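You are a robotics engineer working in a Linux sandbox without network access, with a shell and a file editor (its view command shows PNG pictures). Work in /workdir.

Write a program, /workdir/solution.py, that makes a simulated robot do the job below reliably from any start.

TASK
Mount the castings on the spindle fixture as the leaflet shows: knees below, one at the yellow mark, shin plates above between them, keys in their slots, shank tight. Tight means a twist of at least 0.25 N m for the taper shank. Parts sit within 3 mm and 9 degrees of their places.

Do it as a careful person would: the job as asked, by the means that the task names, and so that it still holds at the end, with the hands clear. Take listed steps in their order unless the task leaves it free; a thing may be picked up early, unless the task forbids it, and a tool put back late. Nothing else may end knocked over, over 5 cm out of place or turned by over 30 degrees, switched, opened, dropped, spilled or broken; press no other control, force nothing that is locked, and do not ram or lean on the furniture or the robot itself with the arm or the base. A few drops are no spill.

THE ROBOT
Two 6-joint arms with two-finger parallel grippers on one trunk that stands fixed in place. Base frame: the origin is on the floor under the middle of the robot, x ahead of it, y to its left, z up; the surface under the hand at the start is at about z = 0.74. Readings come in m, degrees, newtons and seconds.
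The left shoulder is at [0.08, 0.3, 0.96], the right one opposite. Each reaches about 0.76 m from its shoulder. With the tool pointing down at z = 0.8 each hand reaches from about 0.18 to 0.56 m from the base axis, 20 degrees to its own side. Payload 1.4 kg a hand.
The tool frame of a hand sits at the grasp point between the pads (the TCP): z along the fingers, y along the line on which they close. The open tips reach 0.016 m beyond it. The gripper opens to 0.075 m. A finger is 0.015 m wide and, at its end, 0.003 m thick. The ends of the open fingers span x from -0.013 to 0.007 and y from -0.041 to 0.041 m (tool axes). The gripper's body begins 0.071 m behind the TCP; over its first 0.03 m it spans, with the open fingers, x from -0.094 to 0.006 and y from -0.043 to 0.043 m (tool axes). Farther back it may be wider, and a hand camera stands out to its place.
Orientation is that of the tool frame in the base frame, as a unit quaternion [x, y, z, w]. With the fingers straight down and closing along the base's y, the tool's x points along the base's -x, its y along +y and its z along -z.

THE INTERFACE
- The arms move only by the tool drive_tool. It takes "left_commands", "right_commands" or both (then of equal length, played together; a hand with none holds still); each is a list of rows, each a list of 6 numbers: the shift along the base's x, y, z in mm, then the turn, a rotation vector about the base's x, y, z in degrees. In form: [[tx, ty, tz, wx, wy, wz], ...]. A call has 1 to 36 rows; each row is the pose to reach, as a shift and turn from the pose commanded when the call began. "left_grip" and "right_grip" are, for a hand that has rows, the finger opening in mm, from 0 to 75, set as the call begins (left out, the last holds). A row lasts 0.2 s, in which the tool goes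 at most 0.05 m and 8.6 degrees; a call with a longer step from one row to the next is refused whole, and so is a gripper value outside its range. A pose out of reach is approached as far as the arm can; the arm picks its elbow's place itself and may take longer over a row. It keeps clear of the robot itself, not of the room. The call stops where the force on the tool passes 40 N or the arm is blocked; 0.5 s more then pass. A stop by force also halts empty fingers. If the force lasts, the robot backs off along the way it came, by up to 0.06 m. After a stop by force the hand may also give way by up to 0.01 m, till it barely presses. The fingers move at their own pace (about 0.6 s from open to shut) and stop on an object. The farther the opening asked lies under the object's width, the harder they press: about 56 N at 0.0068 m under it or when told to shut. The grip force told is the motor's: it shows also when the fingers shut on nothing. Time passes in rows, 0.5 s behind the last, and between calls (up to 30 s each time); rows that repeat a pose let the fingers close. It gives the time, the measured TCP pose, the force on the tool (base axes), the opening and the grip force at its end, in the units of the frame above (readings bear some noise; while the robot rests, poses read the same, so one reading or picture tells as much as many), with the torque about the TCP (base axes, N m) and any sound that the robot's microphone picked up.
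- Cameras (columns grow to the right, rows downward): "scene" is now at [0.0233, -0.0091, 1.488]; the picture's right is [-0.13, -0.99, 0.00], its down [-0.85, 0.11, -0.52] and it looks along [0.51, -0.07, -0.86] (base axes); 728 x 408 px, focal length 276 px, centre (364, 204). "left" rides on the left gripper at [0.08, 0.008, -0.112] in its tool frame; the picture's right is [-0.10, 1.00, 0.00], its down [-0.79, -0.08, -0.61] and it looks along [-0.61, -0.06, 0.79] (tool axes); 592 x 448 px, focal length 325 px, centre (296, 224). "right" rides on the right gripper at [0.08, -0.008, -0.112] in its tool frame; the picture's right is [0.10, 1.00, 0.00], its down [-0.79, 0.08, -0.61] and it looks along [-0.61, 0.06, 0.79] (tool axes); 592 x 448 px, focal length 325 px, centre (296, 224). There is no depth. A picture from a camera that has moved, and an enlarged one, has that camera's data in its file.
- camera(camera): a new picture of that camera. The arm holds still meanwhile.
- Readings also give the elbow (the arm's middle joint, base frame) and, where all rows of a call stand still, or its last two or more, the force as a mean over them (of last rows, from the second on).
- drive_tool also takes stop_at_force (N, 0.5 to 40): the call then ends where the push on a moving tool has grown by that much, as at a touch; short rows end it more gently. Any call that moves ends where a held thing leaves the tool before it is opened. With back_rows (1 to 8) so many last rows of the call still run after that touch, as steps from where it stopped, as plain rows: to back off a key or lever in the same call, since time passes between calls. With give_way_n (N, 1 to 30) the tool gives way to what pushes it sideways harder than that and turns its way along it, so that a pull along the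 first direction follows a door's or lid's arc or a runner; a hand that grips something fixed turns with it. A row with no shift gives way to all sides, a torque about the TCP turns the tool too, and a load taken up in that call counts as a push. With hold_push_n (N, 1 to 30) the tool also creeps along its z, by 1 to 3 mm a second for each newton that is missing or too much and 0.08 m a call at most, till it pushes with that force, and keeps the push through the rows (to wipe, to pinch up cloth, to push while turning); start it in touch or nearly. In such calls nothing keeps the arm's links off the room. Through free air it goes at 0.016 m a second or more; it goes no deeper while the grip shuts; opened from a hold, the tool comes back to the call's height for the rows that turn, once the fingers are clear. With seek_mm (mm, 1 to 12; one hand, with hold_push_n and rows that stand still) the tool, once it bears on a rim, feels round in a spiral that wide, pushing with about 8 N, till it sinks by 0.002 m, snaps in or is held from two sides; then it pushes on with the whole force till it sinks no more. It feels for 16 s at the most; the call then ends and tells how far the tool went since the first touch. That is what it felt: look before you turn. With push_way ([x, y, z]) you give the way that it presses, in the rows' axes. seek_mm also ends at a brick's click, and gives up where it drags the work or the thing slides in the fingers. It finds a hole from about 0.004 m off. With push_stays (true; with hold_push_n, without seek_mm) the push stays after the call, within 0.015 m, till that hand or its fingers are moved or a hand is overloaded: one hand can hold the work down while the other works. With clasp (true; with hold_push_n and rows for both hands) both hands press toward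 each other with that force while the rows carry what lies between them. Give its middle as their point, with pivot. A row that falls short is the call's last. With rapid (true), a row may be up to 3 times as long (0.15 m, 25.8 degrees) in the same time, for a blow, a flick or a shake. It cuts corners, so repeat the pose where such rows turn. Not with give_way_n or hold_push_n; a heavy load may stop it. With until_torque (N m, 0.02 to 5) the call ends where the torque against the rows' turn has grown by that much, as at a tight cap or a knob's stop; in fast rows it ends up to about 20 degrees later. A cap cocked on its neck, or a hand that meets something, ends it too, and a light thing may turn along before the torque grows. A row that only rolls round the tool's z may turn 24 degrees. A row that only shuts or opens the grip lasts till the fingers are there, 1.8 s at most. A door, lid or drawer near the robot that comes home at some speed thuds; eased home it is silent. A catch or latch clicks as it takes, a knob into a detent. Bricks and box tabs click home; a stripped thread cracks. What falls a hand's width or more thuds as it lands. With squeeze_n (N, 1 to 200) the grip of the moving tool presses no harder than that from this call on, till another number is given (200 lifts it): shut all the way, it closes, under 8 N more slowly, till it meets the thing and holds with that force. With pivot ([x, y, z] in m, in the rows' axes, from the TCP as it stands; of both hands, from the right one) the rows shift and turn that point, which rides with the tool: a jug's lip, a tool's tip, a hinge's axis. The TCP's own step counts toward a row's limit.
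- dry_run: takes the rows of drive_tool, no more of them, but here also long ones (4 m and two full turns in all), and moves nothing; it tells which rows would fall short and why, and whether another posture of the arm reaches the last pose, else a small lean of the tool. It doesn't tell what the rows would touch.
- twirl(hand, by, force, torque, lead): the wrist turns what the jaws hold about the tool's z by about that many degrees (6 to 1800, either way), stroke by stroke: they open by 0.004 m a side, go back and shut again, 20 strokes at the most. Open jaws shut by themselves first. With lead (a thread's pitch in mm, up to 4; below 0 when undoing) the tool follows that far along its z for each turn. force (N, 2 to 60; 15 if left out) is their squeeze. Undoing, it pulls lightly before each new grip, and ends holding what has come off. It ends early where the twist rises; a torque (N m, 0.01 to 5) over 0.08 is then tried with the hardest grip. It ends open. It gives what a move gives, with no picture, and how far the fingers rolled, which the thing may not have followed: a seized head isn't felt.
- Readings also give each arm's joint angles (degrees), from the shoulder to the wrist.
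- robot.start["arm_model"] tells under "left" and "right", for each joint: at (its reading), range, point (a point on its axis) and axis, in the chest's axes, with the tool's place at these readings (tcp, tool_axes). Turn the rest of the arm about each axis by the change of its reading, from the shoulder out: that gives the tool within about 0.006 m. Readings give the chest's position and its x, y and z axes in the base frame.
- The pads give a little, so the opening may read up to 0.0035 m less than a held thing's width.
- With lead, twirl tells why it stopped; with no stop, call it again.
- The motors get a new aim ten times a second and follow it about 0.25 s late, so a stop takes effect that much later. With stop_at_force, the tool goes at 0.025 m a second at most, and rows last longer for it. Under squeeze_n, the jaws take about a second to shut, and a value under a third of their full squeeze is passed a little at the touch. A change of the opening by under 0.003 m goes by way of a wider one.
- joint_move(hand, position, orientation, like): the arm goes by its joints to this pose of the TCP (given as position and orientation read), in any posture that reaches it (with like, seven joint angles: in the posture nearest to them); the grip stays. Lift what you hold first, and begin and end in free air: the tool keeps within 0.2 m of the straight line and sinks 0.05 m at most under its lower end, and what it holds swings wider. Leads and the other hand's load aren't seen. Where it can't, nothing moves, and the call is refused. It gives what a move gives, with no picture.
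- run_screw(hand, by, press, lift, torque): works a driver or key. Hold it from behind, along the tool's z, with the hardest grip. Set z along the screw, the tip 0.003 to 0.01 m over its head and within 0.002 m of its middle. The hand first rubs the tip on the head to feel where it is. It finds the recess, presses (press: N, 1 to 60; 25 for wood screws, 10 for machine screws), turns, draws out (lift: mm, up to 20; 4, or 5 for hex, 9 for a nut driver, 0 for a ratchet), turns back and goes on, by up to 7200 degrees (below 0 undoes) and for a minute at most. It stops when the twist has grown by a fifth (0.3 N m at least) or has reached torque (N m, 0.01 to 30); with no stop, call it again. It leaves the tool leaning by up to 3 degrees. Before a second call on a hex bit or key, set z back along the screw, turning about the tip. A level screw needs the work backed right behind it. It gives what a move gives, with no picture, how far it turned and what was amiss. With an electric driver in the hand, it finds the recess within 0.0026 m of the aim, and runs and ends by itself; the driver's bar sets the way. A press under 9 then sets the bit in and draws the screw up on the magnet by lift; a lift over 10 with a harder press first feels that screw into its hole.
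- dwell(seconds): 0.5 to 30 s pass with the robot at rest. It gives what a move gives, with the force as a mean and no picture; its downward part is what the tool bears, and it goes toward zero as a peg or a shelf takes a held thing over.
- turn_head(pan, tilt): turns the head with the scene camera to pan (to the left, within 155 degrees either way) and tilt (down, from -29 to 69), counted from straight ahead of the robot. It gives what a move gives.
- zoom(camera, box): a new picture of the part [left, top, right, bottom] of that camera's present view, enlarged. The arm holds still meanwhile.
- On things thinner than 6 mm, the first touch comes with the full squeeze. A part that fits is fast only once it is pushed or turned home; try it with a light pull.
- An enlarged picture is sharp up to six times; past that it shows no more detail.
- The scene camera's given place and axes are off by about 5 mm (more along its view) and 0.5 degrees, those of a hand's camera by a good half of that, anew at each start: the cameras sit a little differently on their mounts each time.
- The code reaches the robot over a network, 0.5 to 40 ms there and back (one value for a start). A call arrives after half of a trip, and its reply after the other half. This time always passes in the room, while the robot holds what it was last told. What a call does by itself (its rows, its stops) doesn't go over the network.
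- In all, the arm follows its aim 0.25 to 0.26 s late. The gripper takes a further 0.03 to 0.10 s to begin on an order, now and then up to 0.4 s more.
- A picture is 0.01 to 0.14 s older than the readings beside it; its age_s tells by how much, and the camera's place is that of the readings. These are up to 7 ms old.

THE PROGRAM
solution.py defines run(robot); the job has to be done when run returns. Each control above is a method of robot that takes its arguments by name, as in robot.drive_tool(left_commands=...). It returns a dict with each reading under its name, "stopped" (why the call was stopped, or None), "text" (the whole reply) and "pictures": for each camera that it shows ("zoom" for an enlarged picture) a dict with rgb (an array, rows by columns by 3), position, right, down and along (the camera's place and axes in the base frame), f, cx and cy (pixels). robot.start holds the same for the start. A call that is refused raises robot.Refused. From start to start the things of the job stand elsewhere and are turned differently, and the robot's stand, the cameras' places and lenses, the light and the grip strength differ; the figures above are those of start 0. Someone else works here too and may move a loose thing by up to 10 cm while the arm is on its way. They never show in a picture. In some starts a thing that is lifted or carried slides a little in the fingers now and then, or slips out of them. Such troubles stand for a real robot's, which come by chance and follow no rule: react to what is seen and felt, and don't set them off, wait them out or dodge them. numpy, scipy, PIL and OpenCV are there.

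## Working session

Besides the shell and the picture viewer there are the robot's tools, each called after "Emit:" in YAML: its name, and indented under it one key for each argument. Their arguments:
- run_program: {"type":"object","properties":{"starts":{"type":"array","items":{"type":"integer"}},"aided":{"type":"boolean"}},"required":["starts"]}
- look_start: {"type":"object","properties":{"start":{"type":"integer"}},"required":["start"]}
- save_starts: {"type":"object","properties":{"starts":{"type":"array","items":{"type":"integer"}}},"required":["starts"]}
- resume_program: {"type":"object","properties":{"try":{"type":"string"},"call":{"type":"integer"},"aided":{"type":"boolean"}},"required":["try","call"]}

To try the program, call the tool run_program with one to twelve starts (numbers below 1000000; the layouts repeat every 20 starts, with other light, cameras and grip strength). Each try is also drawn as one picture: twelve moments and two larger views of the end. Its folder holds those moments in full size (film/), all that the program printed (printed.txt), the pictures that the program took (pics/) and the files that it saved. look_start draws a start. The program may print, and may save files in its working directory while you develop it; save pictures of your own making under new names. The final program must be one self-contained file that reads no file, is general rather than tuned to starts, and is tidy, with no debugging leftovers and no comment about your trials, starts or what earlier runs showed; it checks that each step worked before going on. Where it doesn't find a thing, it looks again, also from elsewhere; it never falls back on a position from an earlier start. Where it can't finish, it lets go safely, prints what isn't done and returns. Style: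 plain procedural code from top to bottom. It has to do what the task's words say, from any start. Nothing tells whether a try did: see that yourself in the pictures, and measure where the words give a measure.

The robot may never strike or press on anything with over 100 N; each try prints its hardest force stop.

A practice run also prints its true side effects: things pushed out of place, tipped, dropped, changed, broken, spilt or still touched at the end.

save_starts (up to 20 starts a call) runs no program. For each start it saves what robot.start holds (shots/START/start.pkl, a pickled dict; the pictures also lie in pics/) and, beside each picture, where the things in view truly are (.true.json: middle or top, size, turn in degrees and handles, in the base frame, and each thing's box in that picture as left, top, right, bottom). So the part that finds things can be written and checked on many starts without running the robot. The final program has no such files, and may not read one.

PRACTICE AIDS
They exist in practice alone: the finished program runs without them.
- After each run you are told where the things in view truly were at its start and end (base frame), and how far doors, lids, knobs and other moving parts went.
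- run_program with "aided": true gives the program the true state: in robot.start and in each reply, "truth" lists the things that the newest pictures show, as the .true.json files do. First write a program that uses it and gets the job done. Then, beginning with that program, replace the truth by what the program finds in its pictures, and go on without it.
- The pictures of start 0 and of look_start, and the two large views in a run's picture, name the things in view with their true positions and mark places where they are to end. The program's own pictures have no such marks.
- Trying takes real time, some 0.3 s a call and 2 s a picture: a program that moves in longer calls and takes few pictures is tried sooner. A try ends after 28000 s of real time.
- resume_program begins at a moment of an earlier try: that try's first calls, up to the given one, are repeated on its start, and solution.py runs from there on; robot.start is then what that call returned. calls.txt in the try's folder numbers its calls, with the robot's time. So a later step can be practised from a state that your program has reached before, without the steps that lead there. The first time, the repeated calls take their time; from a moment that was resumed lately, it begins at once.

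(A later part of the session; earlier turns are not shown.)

```bash
cd /workdir; cat src/00_head.py src/10_geom.py src/20_kin.py src/30_mesh.py src/40_parts.py src/45_hand.py
```

```text
import functools
import itertools

import cv2
import numpy as np
from scipy.linalg import block_diag
from scipy.spatial import cKDTree
from scipy.spatial.transform import Rotation

RAD = np.pi / 180
X, Y, Z = np.eye(3)
HANDS = ("left", "right")
TABLE = 740.0
ORDER = ["deck", *["bush"] * 3, *["knee"] * 3, "spacer", "deck", *["bush"] * 3, *["shin"] * 3, "collar", "flange", "shank"]

PARTS = []                      # what has been found, the fixture first: each with its kind and its pose T
STACK = [None] * len(ORDER)     # for each step of the leaflet, the part that is mounted
CLUTTER = []                    # points on the other things that stand on the table
SHUNNED = []                    # the hands and grasps that have failed on the present step
ARMS = {}                       # for each hand: its readings, its command, and what is known of its errors


# ---------------------------------------------------------------- poses (4 x 4 matrices, mm)

def rot(vector):
    return cv2.Rodrigues(np.asarray(vector, float))[0]


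def rotvec(R):
    return Rotation.from_matrix(R[..., :3, :3]).as_rotvec()


def pose(p=(0, 0, 0), R=None):
    T = np.eye(4)
    T[:3, 3] = p
    if R is not None:
        T[:3, :3] = R
    return T


def turn(axis, degrees, p=(0, 0, 0)):
    return pose(p, rot(np.asarray(axis) * degrees * RAD))


def inv(T):
    return pose(-T[:3, :3].T @ T[:3, 3], T[:3, :3].T)


def apply(T, points):
    return np.asarray(points) @ T[:3, :3].T + T[:3, 3]


def shifted(T, by):
    return pose(T[:3, 3] + by, T[:3, :3])


def norm(v):
    return np.linalg.norm(v, axis=-1)


def unit(v):
    return v / np.maximum(norm(v), 1e-9)[..., None]


def nearest(poses, T):
    """Which of the poses is turned most like T."""
    return norm(rotvec(poses @ inv(T))).argmin()
# ---------------------------------------------------------------- the arms' kinematics

UPPER_ARM, FOREARM, FOREARM_KINK = 264.0, np.hypot(245, 60), np.arctan2(60, 245)
SHOULDER_OUT, WRIST, TOOL = 20.0, 74.0, np.array([44.0, 0.0, 166.3])
ROOT = {"left": np.array([60.0, 300.0, 960.0]), "right": np.array([60.0, -300.0, 960.0])}
SIDE = {"left": -1, "right": 1}
LIMITS = np.array([[-148, 173], [-88, 118], [2, 175], [-88, 88], [2, 178], [-118, 118]]) * RAD


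def links(hand, q):
    """The frames of the six joints and of the tool."""
    s = SIDE[hand]
    steps = (pose(ROOT[hand], rot(Z * s * q[0])), pose(X * SHOULDER_OUT, rot(Y * q[1])),
             pose(Z * UPPER_ARM, rot(Y * q[2])), pose((-60, 0, 245), rot(Y * q[3])),
             pose(Z * WRIST, rot(X * s * (q[4] - np.pi / 2))), pose(R=rot(Z * s * q[5])), pose(TOOL))
    return list(itertools.accumulate(steps, np.matmul))


def forward(hand, q):
    return links(hand, q)[-1]


def inverse(hand, T):
    """Joint angles for tool poses, and by how many degrees they stay inside the arm's range."""
    s, R = SIDE[hand], T[..., :3, :3]
    w = T[..., :3, 3] - R @ TOOL - ROOT[hand]
    pan = np.arctan2(w[..., 1], w[..., 0])
    c, n = np.cos(pan)[..., None], np.sin(pan)[..., None]
    ahead, aside = c * R[..., 0, :] + n * R[..., 1, :], c * R[..., 1, :] - n * R[..., 0, :]
    pitch = np.arctan2(ahead[..., 2], R[..., 2, 2]) % (2 * np.pi)
    swing = np.arcsin(np.clip(-aside[..., 2], -1, 1))
    roll = np.arctan2(aside[..., 0], aside[..., 1])
    out = np.hypot(w[..., 0], w[..., 1]) - SHOULDER_OUT - WRIST * np.sin(pitch)
    up = w[..., 2] - WRIST * np.cos(pitch)
    bend = np.arccos(np.clip((out ** 2 + up ** 2 - UPPER_ARM ** 2 - FOREARM ** 2) / (2 * UPPER_ARM * FOREARM), -1, 1))
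    lift = np.arctan2(out, up) - np.arctan2(FOREARM * np.sin(bend), UPPER_ARM + FOREARM * np.cos(bend))
    elbow = bend + FOREARM_KINK
    q = np.stack([s * pan, lift, elbow, pitch - lift - elbow, np.pi / 2 + s * swing, s * roll], -1)
    room = np.minimum(q - LIMITS[:, 0], LIMITS[:, 1] - q).min(-1)
    return q, np.minimum(room / RAD - 3, (bend / RAD - 14) / 2)


def arm_line(hand, T):
    """Points along the arm from the wrist's motor to the elbow, for tool poses."""
    q = inverse(hand, T)[0]
    pan, lift, pitch = SIDE[hand] * q[..., :1], q[..., 1:2], q[..., 1:4].sum(-1, keepdims=True)
    out = np.cos(pan) * X + np.sin(pan) * Y
    elbow = ROOT[hand] + out * (SHOULDER_OUT + UPPER_ARM * np.sin(lift)) + Z * UPPER_ARM * np.cos(lift)
    wrist = T[..., :3, 3] - T[..., :3, :3] @ TOOL
    hinge = wrist - WRIST * (out * np.sin(pitch) + Z * np.cos(pitch))
    motor = wrist + 42 * (Z * np.sin(pitch) - out * np.cos(pitch))
    return np.stack([motor, wrist, (wrist + hinge) / 2, *np.linspace(hinge, elbow, 7)], -2)


# ---------------------------------------------------------------- shapes

def loft(rings):
    """Triangles that join closed rings of equally many points."""
    a = np.asarray(rings, float)
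    b = np.roll(a, -1, 1)
    return np.concatenate([np.stack([a[:-1], b[:-1], b[1:]], 2), np.stack([a[:-1], b[1:], a[1:]], 2)]).reshape(-1, 3, 3)


def lathe(profile, sides=32, phase=0):
    a = np.arange(sides) * 2 * np.pi / sides + phase * RAD
    return loft([np.c_[r * np.cos(a), r * np.sin(a), np.full(sides, z)] for r, z in profile])


def block(profile):
    return loft([[(x, y, z), (-x, y, z), (-x, -y, z), (x, -y, z)] for x, y, z in profile])


def box(low, high):
    x, y, z = np.subtract(high, low) / 2
    return block([(0, 0, -z), (x, y, -z), (x, y, z), (0, 0, z)]) + np.add(low, high) / 2


def thinned(points, step):
    return points[np.unique(np.floor(points / step), axis=0, return_index=True)[1]]


def solid(pieces, step=1.2, crease=38):
    """A shape: its triangles, points on its skin, and points on its edges with the two faces that meet there."""
    faces = np.concatenate(pieces)
    normal = np.cross(faces[:, 1] - faces[:, 0], faces[:, 2] - faces[:, 0])
    real, random = norm(normal) > 1e-6, np.random.default_rng(0)
    patches = np.repeat(faces, np.ceil(norm(normal) / 5).astype(int), 0)
    skin = np.einsum("ij,ijk->ik", random.dirichlet((1, 1, 1), len(patches)), patches)
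    faces, normal = faces[real], unit(normal[real])
    corners, index = np.unique(faces.reshape(-1, 3).round(4) + 0.0, axis=0, return_inverse=True)
    index = index.reshape(-1, 3)
    sides = np.sort(np.stack([index, np.roll(index, -1, 1)], 2).reshape(-1, 2), 1)
    order = np.lexsort(sides.T)
    twin = np.flatnonzero((sides[order[1:]] == sides[order[:-1]]).all(1))
    one, other = normal[order[twin] // 3], normal[order[twin + 1] // 3]
    a, b = corners[sides[order[twin]].T]
    flat = (one * other).sum(1)
    sharp = flat < np.cos(crease * RAD)
    count = np.floor(norm(b - a) / step + random.random(len(a))).astype(int) * (flat < 0.99999)
    edge = np.repeat(np.arange(len(a)), count)
    along = (np.arange(len(edge)) - (np.cumsum(count) - count)[edge] + 0.5) / count[edge]
    middle = (corners.min(0) + corners.max(0)) / 2
    return dict(faces=faces, normal=normal, corners=corners, middle=middle, radius=norm(corners - middle).max(),
                points=a[edge] + (b - a)[edge] * along[:, None], way=unit(b - a)[edge],
                one=one[edge], other=other[edge], sharp=sharp[edge], skin=thinned(np.r_[corners, skin], 3))
# ---------------------------------------------------------------- the parts (mm, origin in the middle of the underside)

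def ring(inner, outer, height, chamfer):
    return [lathe([(inner, 0), (outer - chamfer, 0), (outer, chamfer), (outer, height - chamfer),
                   (outer - chamfer, height), (inner, height), (inner, 0)])]


def fixture_pieces():
    heads = [lathe([(5.2, 10), (5.2, 11.2), (0, 11.2)], 12) + (x, y, 0) for x in (-70.2, 70.2) for y in (-70.2, 70.2)]
    return [box((-85, -85, 1), (85, 85, 9.8)), *heads,
            lathe([(63, 9.8), (62, 9.8), (62, 21.2), (19.9, 21.2), (19.9, 28), (0, 28)], 48),
            lathe([(10, 28), (9.24, 28), (9.24, 158), (6.3, 163.3), (0, 163.3)], 6),
            lathe([(4.6, 163.3), (4.6, 191.2), (4, 192.2), (0, 192.2)], 16)]


def tray_pieces():
    cup = lathe([(13.7, 8), (12.7, 8), (12.7, 23), (5.6, 23), (5.6, 8)], 20)
    return [box((-80, -128, 0), (80, 128, 8)), *(cup + (x, y, 0) for x, y, _ in CUPS)]


def deck_pieces():
    arm = box((15, -8.9, 0), (55.5, 8.9, 13.5))
    pocket = block([(0, 0, 0), (13.85, 16.47, 0), (13.85, 16.47, 17.5), (10.5, 12.85, 17.5), (10.5, 12.85, 3.8), (0, 0, 3.8)])
    return [lathe([(9.53, 0), (20.96, 0), (20.96, 25), (9.53, 25), (9.53, 0)], 6),
            *(apply(turn(Z, a), piece) for a in (0, 120, 240) for piece in (arm, pocket + X * POCKET_RADIUS))]


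def bush_pieces():
    slot, floor = 2.38, 27.9
    angles = np.linspace(1, -1, 7) * np.arccos(slot / 5.86)
    bore = 5.86 * np.c_[np.cos(angles), -np.sin(angles)]
    wall = np.array([(slot, -12), (9.5, -12), (9.5, -4), (9.5, 0), (9.5, 4), (9.5, 12), (slot, 12)])
    halves = [np.c_[points[[0, *range(7), 6]], [min(z, floor)] + [z] * 7 + [min(z, floor)]] for points, z in
              ((wall * 0, 0), (wall, 0), (wall, floor), (wall, 34), (bore, 34), (bore, floor), (bore, 10), (bore * 0, 10))]
    return [loft([np.r_[half, half * (-1, -1, 1)] for half in halves])]


def stem_pieces(top):
    key = lathe([(0, -8.7), (1.6, -8.7), (1.6, 8.7), (0, 8.7)], 10)
    return [lathe([(0, 0), (3.5, 0), (5, 1.5), *top], 16), apply(turn(X, 90, (0, 0, 18.3)), key)]


def knee_pieces():
    """A shell that is round outside and boxed inside, with its notch towards +x, on a keyed stem."""
    s = np.array([0, 0.12, 0.4, 0.7, 1, 1.25, 1.5, 1.75, 2, 2.25, 2.5, 2.93, 3, 3.25, 3.5, 3.75, 4, 4.4, 4.8, 5])
    inner = np.c_[np.interp(s, range(6), [-18.4, -18.4, -7.8, 6.5, 20, 20]), np.interp(s, range(6), [-11.3, 5.8, 17, 17, 7.5, -6])]
    thickness = (24 - norm(inner)) * np.r_[0.52, np.ones(18), 0.63]
    widths, notches = [14.8, 18.5, 24.4] + [25.3] * 15 + [24.4, 16.1], [0] * 12 + [7.2] + [6.2] * 5 + [8.25, 11.1]
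    sections = []
    for p, t, width, notch, groove in zip(inner, thickness, widths, notches, np.minimum(2 * s, 2)):
        drop = np.r_[t * np.array([0.9, 0.21, 0.04]) if notch else groove * np.array([1, 0.9, 0.5]), t * np.array([0, 0.02, 0.15, 0.9, 1, 1])]
        x, z = (p + unit(p) * (t - drop)[:, None]).T
        sections.append(np.c_[x, notch + (width - notch) * np.array([0, 0.08, 0.25, 0.55, 0.78, 0.93, 1, 1, 0]), z + 42])
    first, last = (np.where([1, 0, 1], section[-1], section) for section in (sections[0], sections[-1]))
    half = loft([first, *sections, last])
    half = half[(half[..., 1] > 0).any(1)]
    return [half[:, ::-1], half * (1, -1, 1), *stem_pieces([(5, 60)])]


def shin_pieces():
    """A plate with its notch towards +x, on a keyed stem."""
    r = np.array([13.1, 14.25, 15.8, 19.8, 23.9, 25.6, 27.3, 28.6, 29.6, 29.5, 28.9, 27.6, 25.9, 24, 22.1, 20.65, 19.5, 18.75, 18.5])
    r, a = np.r_[r, r[-2:0:-1]], np.arange(36) * 10 * RAD
    edge = np.c_[r * np.cos(a) - 0.95, r * np.sin(a)]
    rim = edge - 2 * unit(np.roll(edge, -1, 0) - np.roll(edge, 1, 0))[:, ::-1] * (1, -1)
    layers = ((edge * 0, 39.7), (edge, 39.7), (edge, 44), (rim, 44), (rim, 42.8), (rim * 0, 42.8))
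    return [loft([np.c_[points, np.full(36, z)] for points, z in layers]), *stem_pieces([(5, 28.5), (6.8, 39.7)])]


POCKET_RADIUS = 69.0
CUPS = [(x, y, 8) for x in (-40, 40) for y in (-85, 0, 85)]
MARK = np.array([-76.0, 0, 10])
SHAPES = dict(fixture=solid(fixture_pieces(), 1.6), tray=solid(tray_pieces(), 2), deck=solid(deck_pieces()),
              bush=solid(bush_pieces(), 0.8), knee=solid(knee_pieces(), 1, 180), shin=solid(shin_pieces(), 0.8),
              spacer=solid(ring(10.4, 14, 65, 0), 0.8), collar=solid(ring(10.3, 21, 22, 0), 0.8),
              flange=solid(ring(5.8, 27, 11, 0), 0.8),
              shank=solid([lathe([(5.4, 0), (20.7, 0), (20.7, 19.5), (18.3, 20), (16.3, 50), (12.5, 50), (12.5, 22), (5.4, 22), (5.4, 0)])], 0.8))
SHAPES["fixture"]["labels"] = box((-85, -12, 9), (-64, 12, 10))
SHAPES["tray"]["labels"] = np.r_[box((-80, -40, 7), (-63, 40, 8)), box((63, -40, 7), (80, 40, 8))]
COUNT = dict(fixture=1, tray=1, deck=2, flange=1, shank=1, collar=1, spacer=1, shin=3, knee=3, bush=6)
WEIGHT = dict(deck=1.3, flange=0.6, shank=0.8, collar=0.3, spacer=0.4, shin=0.4, knee=0.8, bush=0.3)
SEEN = dict.fromkeys(COUNT, 0.42) | dict(tray=0.3, knee=0.36, shin=0.38)     # the least share of its edges that a part shows
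CASTINGS = ("knee", "shin")


def symmetries(kind):
    """The motions that leave a part as it is."""
    count = dict(fixture=1, tray=2, deck=3, bush=2, knee=1, shin=1).get(kind, 24)
    turns = np.array([turn(Z, 360 * k / count) for k in range(count)])
    flip = turn(X, 180, 2 * SHAPES[kind]["middle"])
    return np.r_[turns, flip @ turns] if kind in ("spacer", "collar", "flange") else turns


def things(parts):
    return [(SHAPES[part["kind"]], part["T"]) for part in parts]


def middle(part):
    return apply(part["T"], SHAPES[part["kind"]]["middle"])


def apart_from(*parts):
    return [other for other in PARTS if not any(other is part for part in parts)]


# ---------------------------------------------------------------- the gripper (tool axes) and the room it needs

def finger_piece():
    stations = ((-68, 5.8, -94, 23.5, 3), (-54, 5.9, -94, 23.5, 3), (-50, 6, -75, 23.3, 3), (-29, 6.2, -44, 14.25, 1.8),
                (-13, 6.35, -30, 7.3, 1), (-2, 6.5, -19.5, 5.2, 0.1), (13, 6.65, -6, 2.4, 0), (16, 4.6, -4, 0.8, 0))
    rings = [[(front, thick, z), (back, thick, z), (back, inner, z), (front, 0, z)] for z, front, back, thick, inner in stations]
    return loft([[np.mean(rings[0], 0)] * 4, *rings, [np.mean(rings[-1], 0)] * 4])


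FINGERS = solid([finger_piece()]), solid([(finger_piece() * (1, -1, 1))[:, ::-1]])
PALM = solid([box((-94, -43, -86), (6, 43, -68)), box((-92, -14, -108), (-70, 14, -85)),
              lathe([(0, -150), (28, -150), (28, -86)], 12) - (44, 0, 0)], 3)
CAMERA = solid([apply(turn(Y, -38, (84, 0, -117)), box((-14, -20, -14), (14, 20, 14))),
                apply(turn(Y, -8, (30, 0, -125)), box((-50, -8, -5), (50, 8, 5)))], 3)
FINGER_POINTS = np.r_[thinned(FINGERS[0]["skin"][FINGERS[0]["skin"][:, 2] > -20], 6), thinned(FINGERS[0]["skin"], 16)]
BODY_POINTS = np.r_[thinned(PALM["skin"], 17), thinned(CAMERA["skin"], 13)]
FINGER_PROBES = FINGER_POINTS, thinned(FINGERS[0]["skin"], 4.5)
BODY_PROBES = BODY_POINTS, thinned(np.r_[PALM["skin"], CAMERA["skin"]], 7)
ARM_RADIUS = 40
BALL = ARM_RADIUS * unit(np.random.default_rng(0).normal(size=(60, 3)))
STAND = np.concatenate([list(itertools.product(range(-2, 179, 10), range(-440, 441, 10), [852])),
                        *(centre + 68 * unit(np.random.default_rng(k).normal(size=(250, 3))) for k, centre in enumerate(
                            [(60, y, z) for y in (-300, 300) for z in (900, 940, 980)] + [(-70, 0, z) for z in range(900, 1400, 70)]))])


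def gripper_things(T, opening):
    return [(FINGERS[0], T @ pose(Y * opening / 2)), (FINGERS[1], T @ pose(-Y * opening / 2)), (PALM, T)]


def placed(T, points):
    return points @ T[..., :3, :3].swapaxes(-1, -2) + T[..., None, :3, 3]


def finger_points(opening):
    points = FINGER_POINTS + Y * np.asarray(opening)[..., None, None] / 2
    return np.concatenate([points, points * (1, -1, 1)], -2)


def hand_points(opening=75):
    return np.r_[finger_points(opening), BODY_POINTS]


def arm_points(hand, T):
    return np.r_[apply(T, hand_points()), (arm_line(hand, T)[:, None] + BALL).reshape(-1, 3)]


def obstacles(parts, *more):
    return cKDTree(np.concatenate([*(apply(T, shape["skin"]) for shape, T in things(parts)), STAND, *CLUTTER, *more]), balanced_tree=False)


def gap(poses, probes, tree, most):
    """How far a body keeps from the obstacles and the table in each pose. Where it comes close, its finer probes are used."""
    gaps, close = np.zeros(len(poses)), np.ones(len(poses), bool)
    for points in probes:
        at = placed(poses[close], points)
        gaps[close] = np.minimum(tree.query(at, distance_upper_bound=most)[0].min(-1), at[..., 2].min(-1) - TABLE + 4).clip(max=most)
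        close, most = (gaps > 1.5) & (gaps < 13), 13
    return gaps


def clearances(hand, tools, opening, tree, most=20):
    """The gaps that the fingers and the rest of the arm keep, for tool poses."""
    fingers = np.array([tools, tools * (1, -1, 1, 1)])
    fingers[..., 3] += fingers[..., 1] * np.reshape(opening, (-1, 1)) / 2
    line = arm_line(hand, tools)
    arm = np.minimum(tree.query(line, distance_upper_bound=ARM_RADIUS + most)[0], line[..., 2] - TABLE + 4).min(-1) - ARM_RADIUS
    return np.minimum(*(gap(T, FINGER_PROBES, tree, most) for T in fingers)), np.minimum(gap(tools, BODY_PROBES, tree, most), arm)
```

```bash
cd /workdir; cat src/50_vision.py src/55_find.py src/60_plan.py
```

```text
# ---------------------------------------------------------------- matching shapes to pictures

def project(view, points):
    c = apply(inv(view["T"]), points)
    return view["centre"] + view["f"] * c[..., :2] / np.maximum(c[..., 2:], 1)


def inside(view, pixels, margin=3):
    return ((pixels > margin) & (pixels < np.array(view["rgb"].shape[1::-1]) - 1 - margin)).all(-1)


def hidden(eye, points, things):
    """Which points lie behind one of the things, each a shape and its pose."""
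    out = np.zeros(len(points), bool)
    for shape, T in things:
        e = apply(inv(T), eye)
        rays, to_middle = (points - eye) @ T[:3, :3], shape["middle"] - e
        reach = norm(rays)
        ahead = np.clip(rays @ to_middle / reach, 0, reach)
        near = np.flatnonzero(~out & (norm(rays * (ahead / reach)[:, None] - to_middle) < shape["radius"]))
        if len(near):
            faces = shape["faces"] - e
            cones = np.linalg.inv(faces[(faces[:, 0] * shape["normal"]).sum(1) < -0.01]).astype("f4")
            rays = (rays * (1 - 0.7 / reach)[:, None])[near].astype("f4")
            a, b, c = (rays @ cones[:, :, k].T for k in range(3))
            out[near] = ((np.minimum(np.minimum(a, b), c) > 1e-4) & (a + b + c > 1)).any(1)
    return out


def outline(view, things, others=(), most=700):
    """Points and directions of those edges of the things that show in the view."""
    eye, points, ways = view["T"][:3, 3], [], []
    for shape, T in things:
        rays = apply(inv(T), eye) - shape["points"]
        one, other = np.einsum("ij,ij->i", rays, shape["one"]) > 0, np.einsum("ij,ij->i", rays, shape["other"]) > 0
        shows = (one != other) | (shape["sharp"] & one)
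        points.append(apply(T, shape["points"][shows]))
        ways.append(shape["way"][shows] @ T[:3, :3].T)
    points, ways = np.concatenate(points), np.concatenate(ways)
    keep = np.flatnonzero(inside(view, project(view, points)) & (abs((unit(points - eye) * ways).sum(1)) < 0.97))
    keep = np.random.default_rng(0).permutation(keep)[:most * 2]
    keep = keep[~hidden(eye, points[keep], [*things, *others])][:most]
    return points[keep], ways[keep]


def across(view, points, ways):
    """Pixels of edge points, and the unit normals of their edges in the picture."""
    pixels = project(view, points)
    return pixels, unit(project(view, points + 0.1 * ways) - pixels)[..., ::-1] * (1, -1)


def reduced(view, level):
    """The view at half its size for each level, with its gradients."""
    if level not in view["levels"]:
        rgb = np.sqrt(view["rgb"].astype("f4") + 10) * 21
        for _ in range(level):
            rgb = cv2.pyrDown(rgb)
        rgb = cv2.GaussianBlur(rgb, (0, 0), 0.5 if level else 0.9)
        gx, gy = cv2.Scharr(rgb, -1, 1, 0) / 32, cv2.Scharr(rgb, -1, 0, 1) / 32
        best = (gx ** 2 + gy ** 2).argmax(2)[..., None]
        slope = np.concatenate([np.take_along_axis(g, best, 2) for g in (gx, gy)], 2)
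        view["levels"][level] = dict(rgb=rgb, slope=slope, f=view["f"] / 2 ** level, centre=view["centre"] / 2 ** level)
    view["levels"][level].update(T=view["T"], hands=view["hands"])
    return view["levels"][level]


def level_for(view, point, mm_a_pixel):
    return int(np.clip(np.round(np.log2(mm_a_pixel * view["f"] / norm(point - view["T"][:3, 3]))), 0, 3))


def edge_offsets(view, pixels, normals, span):
    """How far along each normal the picture has edges, and how clear these are."""
    steps = np.arange(-span - 3, span + 4)
    at = (pixels[:, None] + normals[:, None] * steps[:, None]).astype("f4")
    tangent = (normals[:, None, ::-1] * (1.5, -1.5)).astype("f4")
    g = sum(cv2.remap(view["slope"], at + k * tangent, None, cv2.INTER_LINEAR) for k in (-1, 0, 1)) / 3
    m = abs((g * normals[:, None]).sum(2))
    left, mid, right = m[:, 2:-4], m[:, 3:-3], m[:, 4:-2]
    rise = np.maximum(mid - np.minimum(m[:, :-6], m[:, 6:]) - 0.3, 0)
    peak = (mid > left) & (mid >= right) & (mid > 0.92 * norm(g[:, 3:-3]))
    offsets = steps[3:-3] + peak * 0.5 * (right - left) / np.maximum(2 * mid - left - right, 1e-6)
    return offsets, peak * rise / (rise + 0.8)


def moved(D, things):
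    return [(shape, D @ T) for shape, T in things]


def about(centre, change):
    """The motion that shifts the centre by change[:3] and turns about it by change[3:]."""
    R = rot(change[3:])
    return pose(centre + change[:3] - R @ centre, R)


def spread(side, up, lean, twist):
    return np.diag([side, side, up, lean * RAD, lean * RAD, twist * RAD])


def align(views, things, doubt, others=(), centre=None, scales=(0.8, 0.35, 0.15), first=np.zeros(6)):
    """Moves the things as one, within the doubt, until their edges lie on those of the views.

    Gives the motion, the share of the edges that were found, and how firmly they fix the motion.
    Outlines may look a little swollen or shrunk: that is a seventh unknown beside the motion."""
    centre = apply(things[-1][1], things[-1][0]["middle"]) if centre is None else centre
    doubt = block_diag(doubt, 0.25)
    amount, share, firm = np.r_[first, 0], 0.0, np.zeros((7, 7))
    for scale in scales:
        change, found = doubt[:6] @ amount, []
        for full in views:
            view = reduced(full, level_for(full, centre, scale))
            points, ways = outline(view, moved(about(centre, change), things), [*others, *view["hands"]])
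            if len(points) > 8:
                pixels, normals = across(view, points, ways)
                pull = np.stack([((project(view, points + 0.01 * e) - pixels) * normals).sum(1) * 100 for e in (X, Y, Z)], 1)
                trust = 1 / (0.3 ** 2 + (0.12 * norm(pull)) ** 2) / max(len(points) / 40, 4)
                arms = points - centre - change[:3]
                found.append((np.c_[pull, np.cross(arms, pull), (arms * pull).sum(1) / norm(points.std(0))], trust,
                              *edge_offsets(view, pixels, normals, 5)))
        if not found:
            break
        J, trust, offsets, clear = map(np.concatenate, zip(*found))
        A, first = J @ doubt, amount
        for width in (2.5, 2.0, 1.6, 1.3, 1.0, 1.0, 0.8, 0.8, 0.8):
            votes = clear * np.exp(-0.5 * ((offsets - (A @ (amount - first))[:, None]) / width) ** 2)
            total = votes.sum(1) + 1e-9
            weight = trust * total / (total + 0.15)
            aim = (votes * offsets).sum(1) / total + A @ first
            amount = np.linalg.solve((A.T * weight) @ A + np.eye(len(amount)), A.T @ (weight * aim))
        share = (clear * np.exp(-0.5 * ((offsets - (A @ (amount - first))[:, None]) / 1.3) ** 2)).max(1).mean()
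        firm = (J.T * weight) @ J
    return about(centre, doubt[:6] @ amount), share, (firm - np.outer(firm[6], firm[6]) / (firm[6, 6] + 16))[:6, :6]


def edge_maps(view):
    """For eight directions, how near each pixel is to an edge of that direction."""
    if "maps" not in view:
        gx, gy = view["slope"][..., 0], view["slope"][..., 1]
        size = np.hypot(gx, gy)
        rise = np.maximum(size - 0.7 * cv2.morphologyEx(size, cv2.MORPH_OPEN, np.ones((5, 5))) - 0.3, 0)
        clear = (cv2.Canny((gx * 20).astype("i2"), (gy * 20).astype("i2"), 12, 24, L2gradient=True) > 0) * rise / (rise + 1.2)
        angle = np.arctan2(gy, gx) * 8 / np.pi
        maps = []
        for k in range(8):
            ridge = (clear * (abs((angle - k + 4) % 8 - 4) < 0.95)).astype("f4")
            rings = [cv2.dilate(ridge, cv2.getStructuringElement(cv2.MORPH_ELLIPSE, (n, n))) for n in (3, 5)]
            maps.append(0.2 * ridge + 0.4 * rings[0] + 0.4 * rings[1])
        view["maps"] = np.pad(maps, ((0, 0), (1, 1), (1, 1)))
    return view["maps"]


def edge_scores(view, points, ways, shifts):
    """The share of the edge points that the view shows, for each of the shifts in space."""
    maps = edge_maps(view)
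    pixels, normals = across(view, points, ways)
    k = np.round(np.arctan2(normals[:, 1], normals[:, 0]) * 8 / np.pi).astype(int) % 8
    p, s = apply(inv(view["T"]), points).astype("f4"), (shifts @ view["T"][:3, :3]).astype("f4")
    depth = np.maximum(p[:, 2] + s[:, 2:], 1) / np.float32(view["f"])
    u, v = (np.clip((p[:, i] + s[:, i:i + 1]) / depth + np.float32(view["centre"][i] + 1.5), 0, maps.shape[2 - i] - 1).astype("i4")
            for i in (0, 1))
    return maps[k, v, u].mean(1)


def grid(reach, step, axes=(X, Y)):
    k = np.arange(-int(reach / step), int(reach / step) + 1) * step
    shifts = np.stack(np.meshgrid(k, k), -1).reshape(-1, 2)
    return shifts[norm(shifts) <= reach] @ np.array(axes)


def search(view, things, reach, others=(), level=False):
    """The shift, across the view or level, that best lays the things on the view's edges, and its score."""
    points, ways = outline(view, things, others, 120 if level else 400)
    if len(points) < 12:
        return np.eye(4), 0.0
    ray = points.mean(0) - view["T"][:3, 3]
    right = unit(np.cross(view["T"][:3, 1], ray))
    shifts = grid(reach, 1.5 * norm(ray) / view["f"], (X, Y) if level else (right, np.cross(unit(ray), right)))
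    scores = edge_scores(view, points, ways, shifts)
    best = np.argmax(scores * (1 - 0.12 * (norm(shifts) / reach) ** 2))
    return pose(shifts[best]), scores[best]
# ---------------------------------------------------------------- finding the parts on the table

def on_level(view, pixels, z):
    """Where the rays through the pixels come down to the height z."""
    rays = np.c_[(pixels - view["centre"]) / view["f"], np.ones(len(pixels))] @ view["T"][:3, :3].T
    return view["T"][:3, 3] + rays * (z - view["T"][2, 3]) / rays[:, 2:]


def stitched(tiles):
    """Two rows of three enlargements as one view, with their exposures evened out."""
    def join(a, b):
        return np.concatenate([a, b * np.median(a[-2:].sum(0) / (b[:2].sum(0) + 0.1), 0)])
    rows = [functools.reduce(join, [tile["rgb"].astype("f4").swapaxes(0, 1) for tile in tiles[k:k + 3]]).swapaxes(0, 1) for k in (0, 3)]
    return dict(tiles[0], rgb=join(*rows), levels={})


def covered(view, parts, grow):
    """The pixels that the parts account for: all of a small part, the edges and labels of one that may bear others."""
    mask = np.zeros(view["rgb"].shape[:2], "u1")
    for shape, T in things(parts) + view["hands"]:
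        if "labels" in shape:
            mask[tuple(project(view, outline(view, [(shape, T)], (), 3000)[0]).round().astype(int).T[::-1])] = 1
        for face in project(view, apply(T, shape.get("labels", shape["faces"]))).round().astype("i4"):
            cv2.fillConvexPoly(mask, face, 1)
    return cv2.dilate(mask, np.ones((grow, grow))) > 0


def morphed(mask, operation, size):
    return cv2.morphologyEx(mask.astype("u1"), operation, np.ones((size, size))) > 0


def colours(view):
    """Where the view is yellow, red and blue, and where it has edges."""
    red, green, blue = cv2.split(view["rgb"] / np.median(view["rgb"][::8, ::8], (0, 1)))
    return np.minimum(red, green) > 1.15 * blue, red > 1.25 * green, blue > 1.12 * red, norm(view["slope"]) > 6


def hull(mask):
    return cv2.fillConvexPoly(np.zeros(mask.shape, "u1"), cv2.convexHull(np.argwhere(mask)[:, ::-1]), 1) > 0


def regions(view):
    """The free table top in an overview, and the bulky white or yellow things that stand at its back."""
    labels = cv2.connectedComponents((~morphed(norm(view["slope"]) > 2.5, cv2.MORPH_CLOSE, 7)).astype("u1"), connectivity=4)[1]
    central = labels[tuple(project(view, grid(100, 4) * (1, 4, 0) + (460, 0, TABLE)).astype(int).T[::-1])]
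    bare = np.isin(labels, central[central > 0])
    white = morphed(view["rgb"][..., 1] > 1.13 * np.median(view["rgb"][bare, 1]), cv2.MORPH_CLOSE, 7).astype("u1")
    white[0] = 1
    cv2.drawContours(white, cv2.findContours(white, cv2.RETR_EXTERNAL, cv2.CHAIN_APPROX_SIMPLE)[0], -1, 1, -1)
    yellow = morphed(morphed(colours(view)[0], cv2.MORPH_OPEN, 3), cv2.MORPH_CLOSE, 51)
    foreign = np.zeros(bare.shape, bool)
    for mask, size in ((white, 31), (yellow, 5)):
        labels = cv2.connectedComponents(morphed(mask, cv2.MORPH_OPEN, size).astype("u1"))[1]
        for k in set(labels[:40].ravel()) - {0}:
            foreign |= hull(labels == k)
    return dict(table=morphed(hull(bare), cv2.MORPH_ERODE, 5) & ~morphed(foreign, cv2.MORPH_DILATE, 11), foreign=foreign)


def patches(full, kind, known):
    """Patches of the kind's colour, or else of edges, that neither the known parts nor the foreign things account for."""
    view = reduced(full, 1)
    mask = colours(view)[dict(fixture=0, tray=1, deck=2).get(kind, 3)] & full.get("table", True) & ~covered(view, known, 5)
    mask = morphed(mask, cv2.MORPH_CLOSE, 9)
    labels = cv2.connectedComponents(mask.astype("u1"))[1]
    labels *= morphed(mask, cv2.MORPH_OPEN, 3)
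    return [np.argwhere(labels == k)[:, ::-1] for k in np.flatnonzero(np.bincount(labels.ravel()) > 25)[1:]]


def spots(full, kind, known):
    """Places where a part of this kind may be, those with the broadest patches first."""
    shape, found = SHAPES[kind], []
    for pixels in patches(full, kind, known):
        points = on_level(reduced(full, 1), pixels, TABLE + (MARK if kind == "fixture" else shape["middle"])[2])
        while len(points) > 25:
            centre = points[points[:, 0].argmin()]
            for _ in range(4):
                near = norm(points - centre) < (shape["radius"] + 8 if kind in ("tray", "deck") else 30)
                centre = points[near].mean(0)
            if near.sum() > (300 if kind in ("tray", "deck") else 30):
                found.append((near.sum() * np.linalg.eigvalsh(np.cov(points[near].T))[1], centre))
            points = points[~near]
    return [centre for _, centre in sorted(found, key=lambda spot: -spot[0])]


def resting(kind, R, spot, known):
    """The pose of a part that is turned by R and rests with its middle over the spot."""
    ground = TABLE
    for part in known:
        half, top = dict(fixture=((85, 85), 10), tray=((80, 128), 8)).get(part["kind"], ((0, 0), 0))
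        if (abs(apply(inv(part["T"]), spot)[:2]) < half).all():
            ground = TABLE + top
    shape = SHAPES[kind]
    return pose((*(spot - R @ shape["middle"])[:2], ground - (shape["corners"] @ R[2]).min()), R)


def attitudes(kind, fallen):
    """The ways in which a part may be turned: upright, or else lying in any other way."""
    step = dict(fixture=8, tray=5, deck=6).get(kind, 15)
    if not fallen:
        return [rot(Z * a * RAD) for a in range(0, 360 // len(symmetries(kind)), step)]
    if kind in ("knee", "shin"):
        ups = [(lean, way) for lean in range(40, 181, 20) for way in np.linspace(0, 360, int(18 * np.sin(lean * RAD)) + 2)[1:]]
    else:
        ups = dict(bush=[(90, 0), (90, 90), (180, 0)], deck=[(180, 0)], shank=[(90, 0), (180, 0)]).get(kind, [(90, 0)])
    return [rot(Z * a * RAD) @ rot(Y * lean * RAD) @ rot(Z * way * RAD) for lean, way in ups for a in range(0, 360, step)]


def likeness(full, part, share, known):
    """The share of a part's edges that were found, more or less as its shade and its place speak for it."""
    view = reduced(full, 1)
    points = outline(view, things([part]), (), 200)[0]
    free = ~hidden(view["T"][:3, 3], points, things(known) + view["hands"])
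    if free.sum() < 15 or any(norm(middle(part) - middle(other)) < 18 for other in known if other["kind"] != "tray"):
        return 0.0
    u, v = project(view, 0.75 * points[free] + 0.25 * points[free].mean(0)).round().astype(int).T
    shade = np.percentile(view["rgb"][v, u, 1], 70) / np.median(view["rgb"][::8, ::8, 1])
    in_cup = part["kind"] in CASTINGS and part["T"][2, 2] > 0.99 and any(
        norm(apply(tray["T"], CUPS) - part["T"][:3, 3]).min() < 4 for tray in known if tray["kind"] == "tray")
    return share * min(1, 0.4 + 1.2 * free.mean()) + 0.12 * in_cup - 0.25 * (part["kind"] == "bush" and shade < 1.1)


def matches(views, kind, places, known, turns):
    """Parts of this kind as they fit the views near the places, the best first."""
    shape, others = SHAPES[kind], things(known)
    large, fits = shape["radius"] > 60, []
    for view in views:
        coarse = reduced(view, level_for(view, places[0], 2.6 if large else 1.3))
        coarse = dict(coarse, maps=np.where(np.pad(covered(coarse, known, 3), 1), np.float32(0.3), edge_maps(coarse)))
        trials = []
        for spot in places:
            here = []
            for R in turns:
                T = pose(spot - R @ MARK, R) if kind == "fixture" else resting(kind, R, spot, known)
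                D, score = search(coarse, [(shape, T)], 40 if len(turns) < 100 else 28, level=True)
                here.append((score, D @ T))
            trials += sorted(here, key=lambda trial: -trial[0])[:2 + len(turns) // 50]
        for share, T in sorted(trials, key=lambda trial: -trial[0])[:30]:
            T = resting(kind, T[:3, :3], apply(T, shape["middle"]), [] if large else known)
            doubt = spread(5, 1, 0.2, 10) if T[2, 2] > 0.99 and len(views) == 1 else spread(5, 5, 12, 12)
            for used, scales in (([view], (2.6 if large else 1.3, 1.3)), (views, (2.6, 1.3)[len(views) == 1:] + (0.7, 0.7))):
                D, share, _ = align(used, [(shape, T)], doubt, others, scales=scales)
                T = D @ T
            fits.append(dict(kind=kind, T=T))
            fits[-1]["score"] = max(likeness(each, fits[-1], share, known) for each in views)
    return sorted(fits, key=lambda part: -part["score"])


def find(view, kind, count, known):
    """Up to so many more upright parts of this kind in the overview."""
    found = []
    for enough in dict(tray=(0.4, 0.3), knee=(0.6, 0.6)).get(kind, (0.6, 0.48)):
        places = spots(view, kind, known + found)[:30] if len(found) < count else []
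        for part in matches([view], kind, places, known + found, attitudes(kind, False)) if places else ():
            if len(found) < count and part["score"] > enough and all(
                    norm(middle(part) - middle(other)) > 0.8 * SHAPES[kind]["radius"] for other in found):
                found.append(part)
    return found


def clutter(full):
    """Points on the near sides of the foreign things."""
    columns = np.flatnonzero(full["foreign"].any(0))[::3]
    rows = len(full["foreign"]) - full["foreign"][::-1, columns].argmax(0)
    feet = on_level(reduced(full, 1), np.c_[columns, rows], TABLE)
    return np.concatenate([feet + (0.15 * z, 0, z) for z in range(0, 200, 6)])


# ---------------------------------------------------------------- choosing grasps, and stops on the way to change them

# Ways to hold a part: directions in which the tool may lean, a point of the part, its x and z on the pads,
# the part's width there, the height that the fingers stay above, and a cost.
STEM_HOLD = (range(0, 360, 45), (0, 0, 8), (0, 9), 10, None, 1)
HOLDS = dict(
    deck=[((0, 180), (33, 0, 6), (0, 11), 17.8, 1.5, 0), ((0, 180), (67, 0, 7), (0, 10), 33, 1.5, 1.5)],
    bush=[((0,), (0, 0, 26), (-1, 7), 24, 17.5, 0), ((90,), (0, 0, 26), (-1, 7), 19, 17.5, 0),
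          ((0,), (0, 0, 30), (0, 12), 24, 24, 4), ((90,), (0, 0, 30), (0, 12), 19, 24, 4),
          ((0,), (0, 0, 25), (0, 17), 24, None, 3), ((90,), (0, 0, 25), (0, 17), 19, None, 3),
          ((0,), (0, 0, 8), (0, 11), 24, None, 2), ((90,), (0, 0, 8), (0, 11), 19, None, 2)],
    knee=[((0, 180), (0, 0, 44), (-3, 13), 50.6, None, 0), ((0, 180), (0, 0, 42), (-3, 21), 50.6, None, 3),
          ((90, 270), (0, 0, 42), (-8, -10), 48, None, 1), STEM_HOLD],
    shin=[((0, 180), (1.5, 0, 42), (-3, 4), 59, None, 0), ((90, 270), (-1, 0, 42), (-9, -12), 36.8, None, 0), STEM_HOLD],
    spacer=[((0,), (0, 0, 50), (-2, 4), 28, None, 0), ((0,), (0, 0, 45), (0, 9), 28, None, 1)],
    collar=[((0,), (0, 0, 11), (0, 9), 42, 4, 0)],
    flange=[((0,), (0, 0, 4), (3, 13), 54, 1.5, 0)],
    shank=[((0,), (0, 0, 10), (1, 10), 41.4, 5, 0)])
STOP_COST, HANDOVER_COST = 3.0, 7.0


@functools.cache
def grasps(kind):
    """Tool poses in the part's axes, with the width and the cost of each."""
    tree, found = cKDTree(SHAPES[kind]["skin"]), []
    for ways, point, (x, z), width, floor, cost in HOLDS[kind]:
        for way, lean in itertools.product(ways, [*range(-170, -20, 10), *range(-20, 60, 5), 57.5, *range(60, 181, 10)]):
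            G = turn(Z, way, point) @ turn(Y, 180 - lean) @ pose((-x, 0, -z))
            if floor is not None and abs(lean) < 70:
                G = shifted(G, Z * max(floor - apply(G, FINGER_POINTS)[:, 2].min(), 0))
            if tree.query(apply(G, np.r_[finger_points(width + 7), hand_points(width + 16)]))[0].min() > 2.5:
                found.append((G, width, cost))
    return tuple(map(np.array, zip(*found)))


def opening_for(width, twist=0):
    return np.minimum(width + 16 + 0.7 * abs(twist), 75)


def shortfall(value, scant, ample):
    """A cost that is 0 for an ample value and 1 for a scant one, and soon grows without bound below that."""
    lack = np.maximum((ample - value) / (ample - scant), 0)
    return np.where(lack > 1.2, np.inf, lack ** 2 + 20 * np.maximum(lack - 1, 0))


def stroke_costs(hand, tools, openings, rise, tree):
    """How awkward it is to go straight down to each of the tool poses; infinite where it can't be done."""
    heights = [pose(Z * z) for z in np.linspace(0, rise, int(rise / 40) + 2 if rise else 1)]
    q, room = inverse(hand, tools)
    room = np.minimum(room, inverse(hand, heights[-1] @ tools)[1])
    costs = 4 * shortfall(room, 0, 12) + 0.3 * (q[:, 4] - np.pi / 2) ** 2 + 0.1 * q[:, 5] ** 2
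    tight = np.where(placed(tools, BODY_POINTS[::8])[..., 2].min(1) < TABLE, np.inf, 0)
    for up in heights:
        k = np.flatnonzero(np.isfinite(costs + tight))
        fingers, body = clearances(hand, up @ tools[k], openings[k], tree)
        tight[k] = np.maximum(tight[k], 2 * shortfall(fingers, 2.5, 7) + 4 * shortfall(body, 6, 20))
    return costs + tight


def access(kind, site, tree, twists=(0,)):
    """For each hand and grasp at a site: the least cost, the pose of the part to grasp it as, and the opening.

    A part that stands free may be grasped askew by one of the twists: the closing fingers turn it."""
    G, widths, _ = grasps(kind)
    centre = apply(site["T"], SHAPES[kind]["middle"])
    poses = np.concatenate([about(centre, np.r_[0, 0, 0, 0, 0, a * RAD]) @ site["T"] @ symmetries(kind) for a in twists])
    askew = np.repeat(twists, len(poses) // len(twists))[:, None]
    tools, openings = (poses[:, None] @ G).reshape(-1, 4, 4), opening_for(widths, askew)
    costs = np.array([stroke_costs(hand, tools, openings.ravel(), site["rise"], tree).reshape(len(poses), -1) for hand in HANDS])
    costs = costs + abs(askew) / 4
    best = costs.argmin(1)
    return costs.min(1), poses[best], openings[best, np.arange(len(G))]


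def site_on(support, offset, rims, rise):
    """A place for a part on or in another. It comes down from the height rise, and may catch at the heights of the rims."""
    return dict(T=support["T"] @ offset, support=support, rims=rims, rise=rise)


def free_places(part, tree):
    """Places on the table with room for the part, the handiest first."""
    need, ahead = SHAPES[part["kind"]]["radius"] + 15, PARTS[0]["T"][0, 3]
    points = grid(300, 20) + (ahead - 120, 0, TABLE)
    points = points[(points[:, 0] > ahead - 160) & (points[:, 0] < ahead + 40)]
    room = np.minimum(tree.query(points + 8 * Z)[0], need + 40)
    merit, places = np.where(room > need, 3 * room - abs(points[:, 1]) - points[:, 0], -np.inf), []
    while len(places) < 3 and np.isfinite(merit.max()):
        places.append(points[merit.argmax()])
        merit[norm(points - places[-1]) < 70] = -np.inf
    return places


def on_table(T):
    return dict(T=T, support=None, rims=[0], rise=45)


def stops(part, tree):
    """Sites where the part can be left upright in order to grasp it anew."""
    if part["kind"] not in CASTINGS:
        return [on_table(turn(Z, a, place)) for place in free_places(part, tree) for a in (0, 45, 90, 135)]
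    others = [other for other in apart_from(part) if not other.get("lost")]
    holes = [(other, cup, 15) for other in others if other["kind"] == "tray" for cup in CUPS]
    holes += [(other, (0, 0, 17.3), 16.7) for other in others if other["kind"] == "bush" and other.get("mounted")]
    taken = [middle(other) for other in others if other["kind"] in CASTINGS]
    free = [hole for hole in holes if all(norm(point - apply(hole[0]["T"], hole[1]) - 25 * Z) > 58 for point in taken)]
    return [site_on(support, turn(Z, a, point), [depth], 45) for support, point, depth in free
            for a in range(0, 360, 30) if a % 180 or support["kind"] == "tray"]


def handovers(kind, held):
    """The costs of each hand's grasps if the part comes from the other hand, with that hand's grasp and the part's pose."""
    G, widths, _ = grasps(kind)
    poses = [pose((350, 0, 1040), R) for R in Rotation.random(150, 0).as_matrix()]
    reach = np.array([[4 * shortfall(inverse(hand, T @ G)[1], 5, 20) for T in poses] for hand in HANDS])
    takers = placed(G, np.concatenate([finger_points(opening_for(widths)), np.tile(BODY_POINTS, (len(G), 1, 1))], 1))
    costs, ways = np.full(held.shape, np.inf), {}
    for giver, g in zip(*np.nonzero(held < held.min() + 3)):
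        apart = np.full(len(G), np.inf)
        k = np.flatnonzero(G[:, :3, 2] @ G[g, :3, 2] < -0.15)
        giving = cKDTree(apply(G[g], hand_points(opening_for(widths[g]))))
        apart[k] = 3 * shortfall(giving.query(takers[k], distance_upper_bound=20)[0].min(1), 5, 20)
        total = held[giver, g] + reach[giver, :, g, None] + reach[1 - giver] + apart
        for j in np.flatnonzero(total.min(0) < costs[1 - giver]):
            costs[1 - giver, j], ways[1 - giver, j] = total[:, j].min(), (g, poses[total[:, j].argmin()])
    return costs + HANDOVER_COST, ways


def next_move(part, goal, direct):
    """The first move of the cheapest way to bring the part to the goal, or None."""
    kind, tree = part["kind"], obstacles(apart_from(part))
    G, widths, grasp_costs = grasps(kind)
    grasp_costs = np.tile(grasp_costs.astype(float), (2, 1))
    for hand, failed in SHUNNED:
        grasp_costs[HANDS.index(hand)] += 2 * (norm(rotvec(G @ inv(failed))) < 22 * RAD)
    twists = (0, -12, 12, -24, 24, -34, 34)[:1 if kind not in ("bush", "knee") else 5 if direct else 7]
    held, starts, openings = access(kind, on_table(part["T"]), tree, twists)
    if not np.isfinite(held).any():
        return None
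    options, holds = [(*access(kind, goal, tree)[:2], goal)], [(held + grasp_costs, None)]
    if not direct:
        between = [(*access(kind, site, tree)[:2], site) for site in stops(part, tree)]
        for _ in range(3):
            onward = np.min([costs for costs, _, _ in options], 0) + grasp_costs
            options[1:] = [(costs + STOP_COST + (costs + onward).min(), poses, site) for costs, poses, site in between]
    onward = np.array([costs for costs, _, _ in options])
    while not direct and len(holds) < 3 and holds[-1][0].min() + HANDOVER_COST + 3 < min((costs + onward).min() for costs, _ in holds):
        costs, ways = handovers(kind, holds[-1][0])
        holds.append((costs + grasp_costs, ways))
    total = np.array([costs + onward for costs, _ in holds])
    if not np.isfinite(total).any():
        return None
    count, k, h, g = np.unravel_index(total.argmin(), total.shape)
    move = dict(cost=total.min(), part=part, site=options[k][2], end=options[k][1][h, g], placer=HANDS[h], grips=[])
    for _, ways in holds[count::-1]:
        before, T = ways[h, g] if ways else (None, starts[h, g])
        move["grips"].insert(0, dict(hand=HANDS[h], G=G[g], T=T, width=widths[g], opening=opening_for(widths[g]) if ways else openings[h, g]))
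        h, g = 1 - h, before
    return move


def on_spindle(part):
    return norm(apply(inv(PARTS[0]["T"]), middle(part))[:2]) < 9


def best_move(kind, goal):
    """The cheapest next move of a loose part towards the goal.

    One that blocks the goal goes first, then those that the growing stack would shut in."""
    loose = [part for part in PARTS if part["kind"] == kind and not part.get("mounted")]
    loose = [part for part in loose if norm(middle(part)[:2] - goal["T"][:2, 3]) < 25] or loose
    close = [norm(part["T"][:2, 3] - PARTS[0]["T"][:2, 3]) < 110 + SHAPES[kind]["radius"] for part in loose]
    moves = []
    for urgent, direct in itertools.product((True, False), repeat=2):
        moves += filter(None, [next_move(part, goal, direct or on_spindle(part)) for part, is_close in zip(loose, close) if is_close == urgent])
        if any(move["cost"] < (STOP_COST + 2 if direct else 12) for move in moves):
            break
    return min(moves, key=lambda move: move["cost"], default=None)
```

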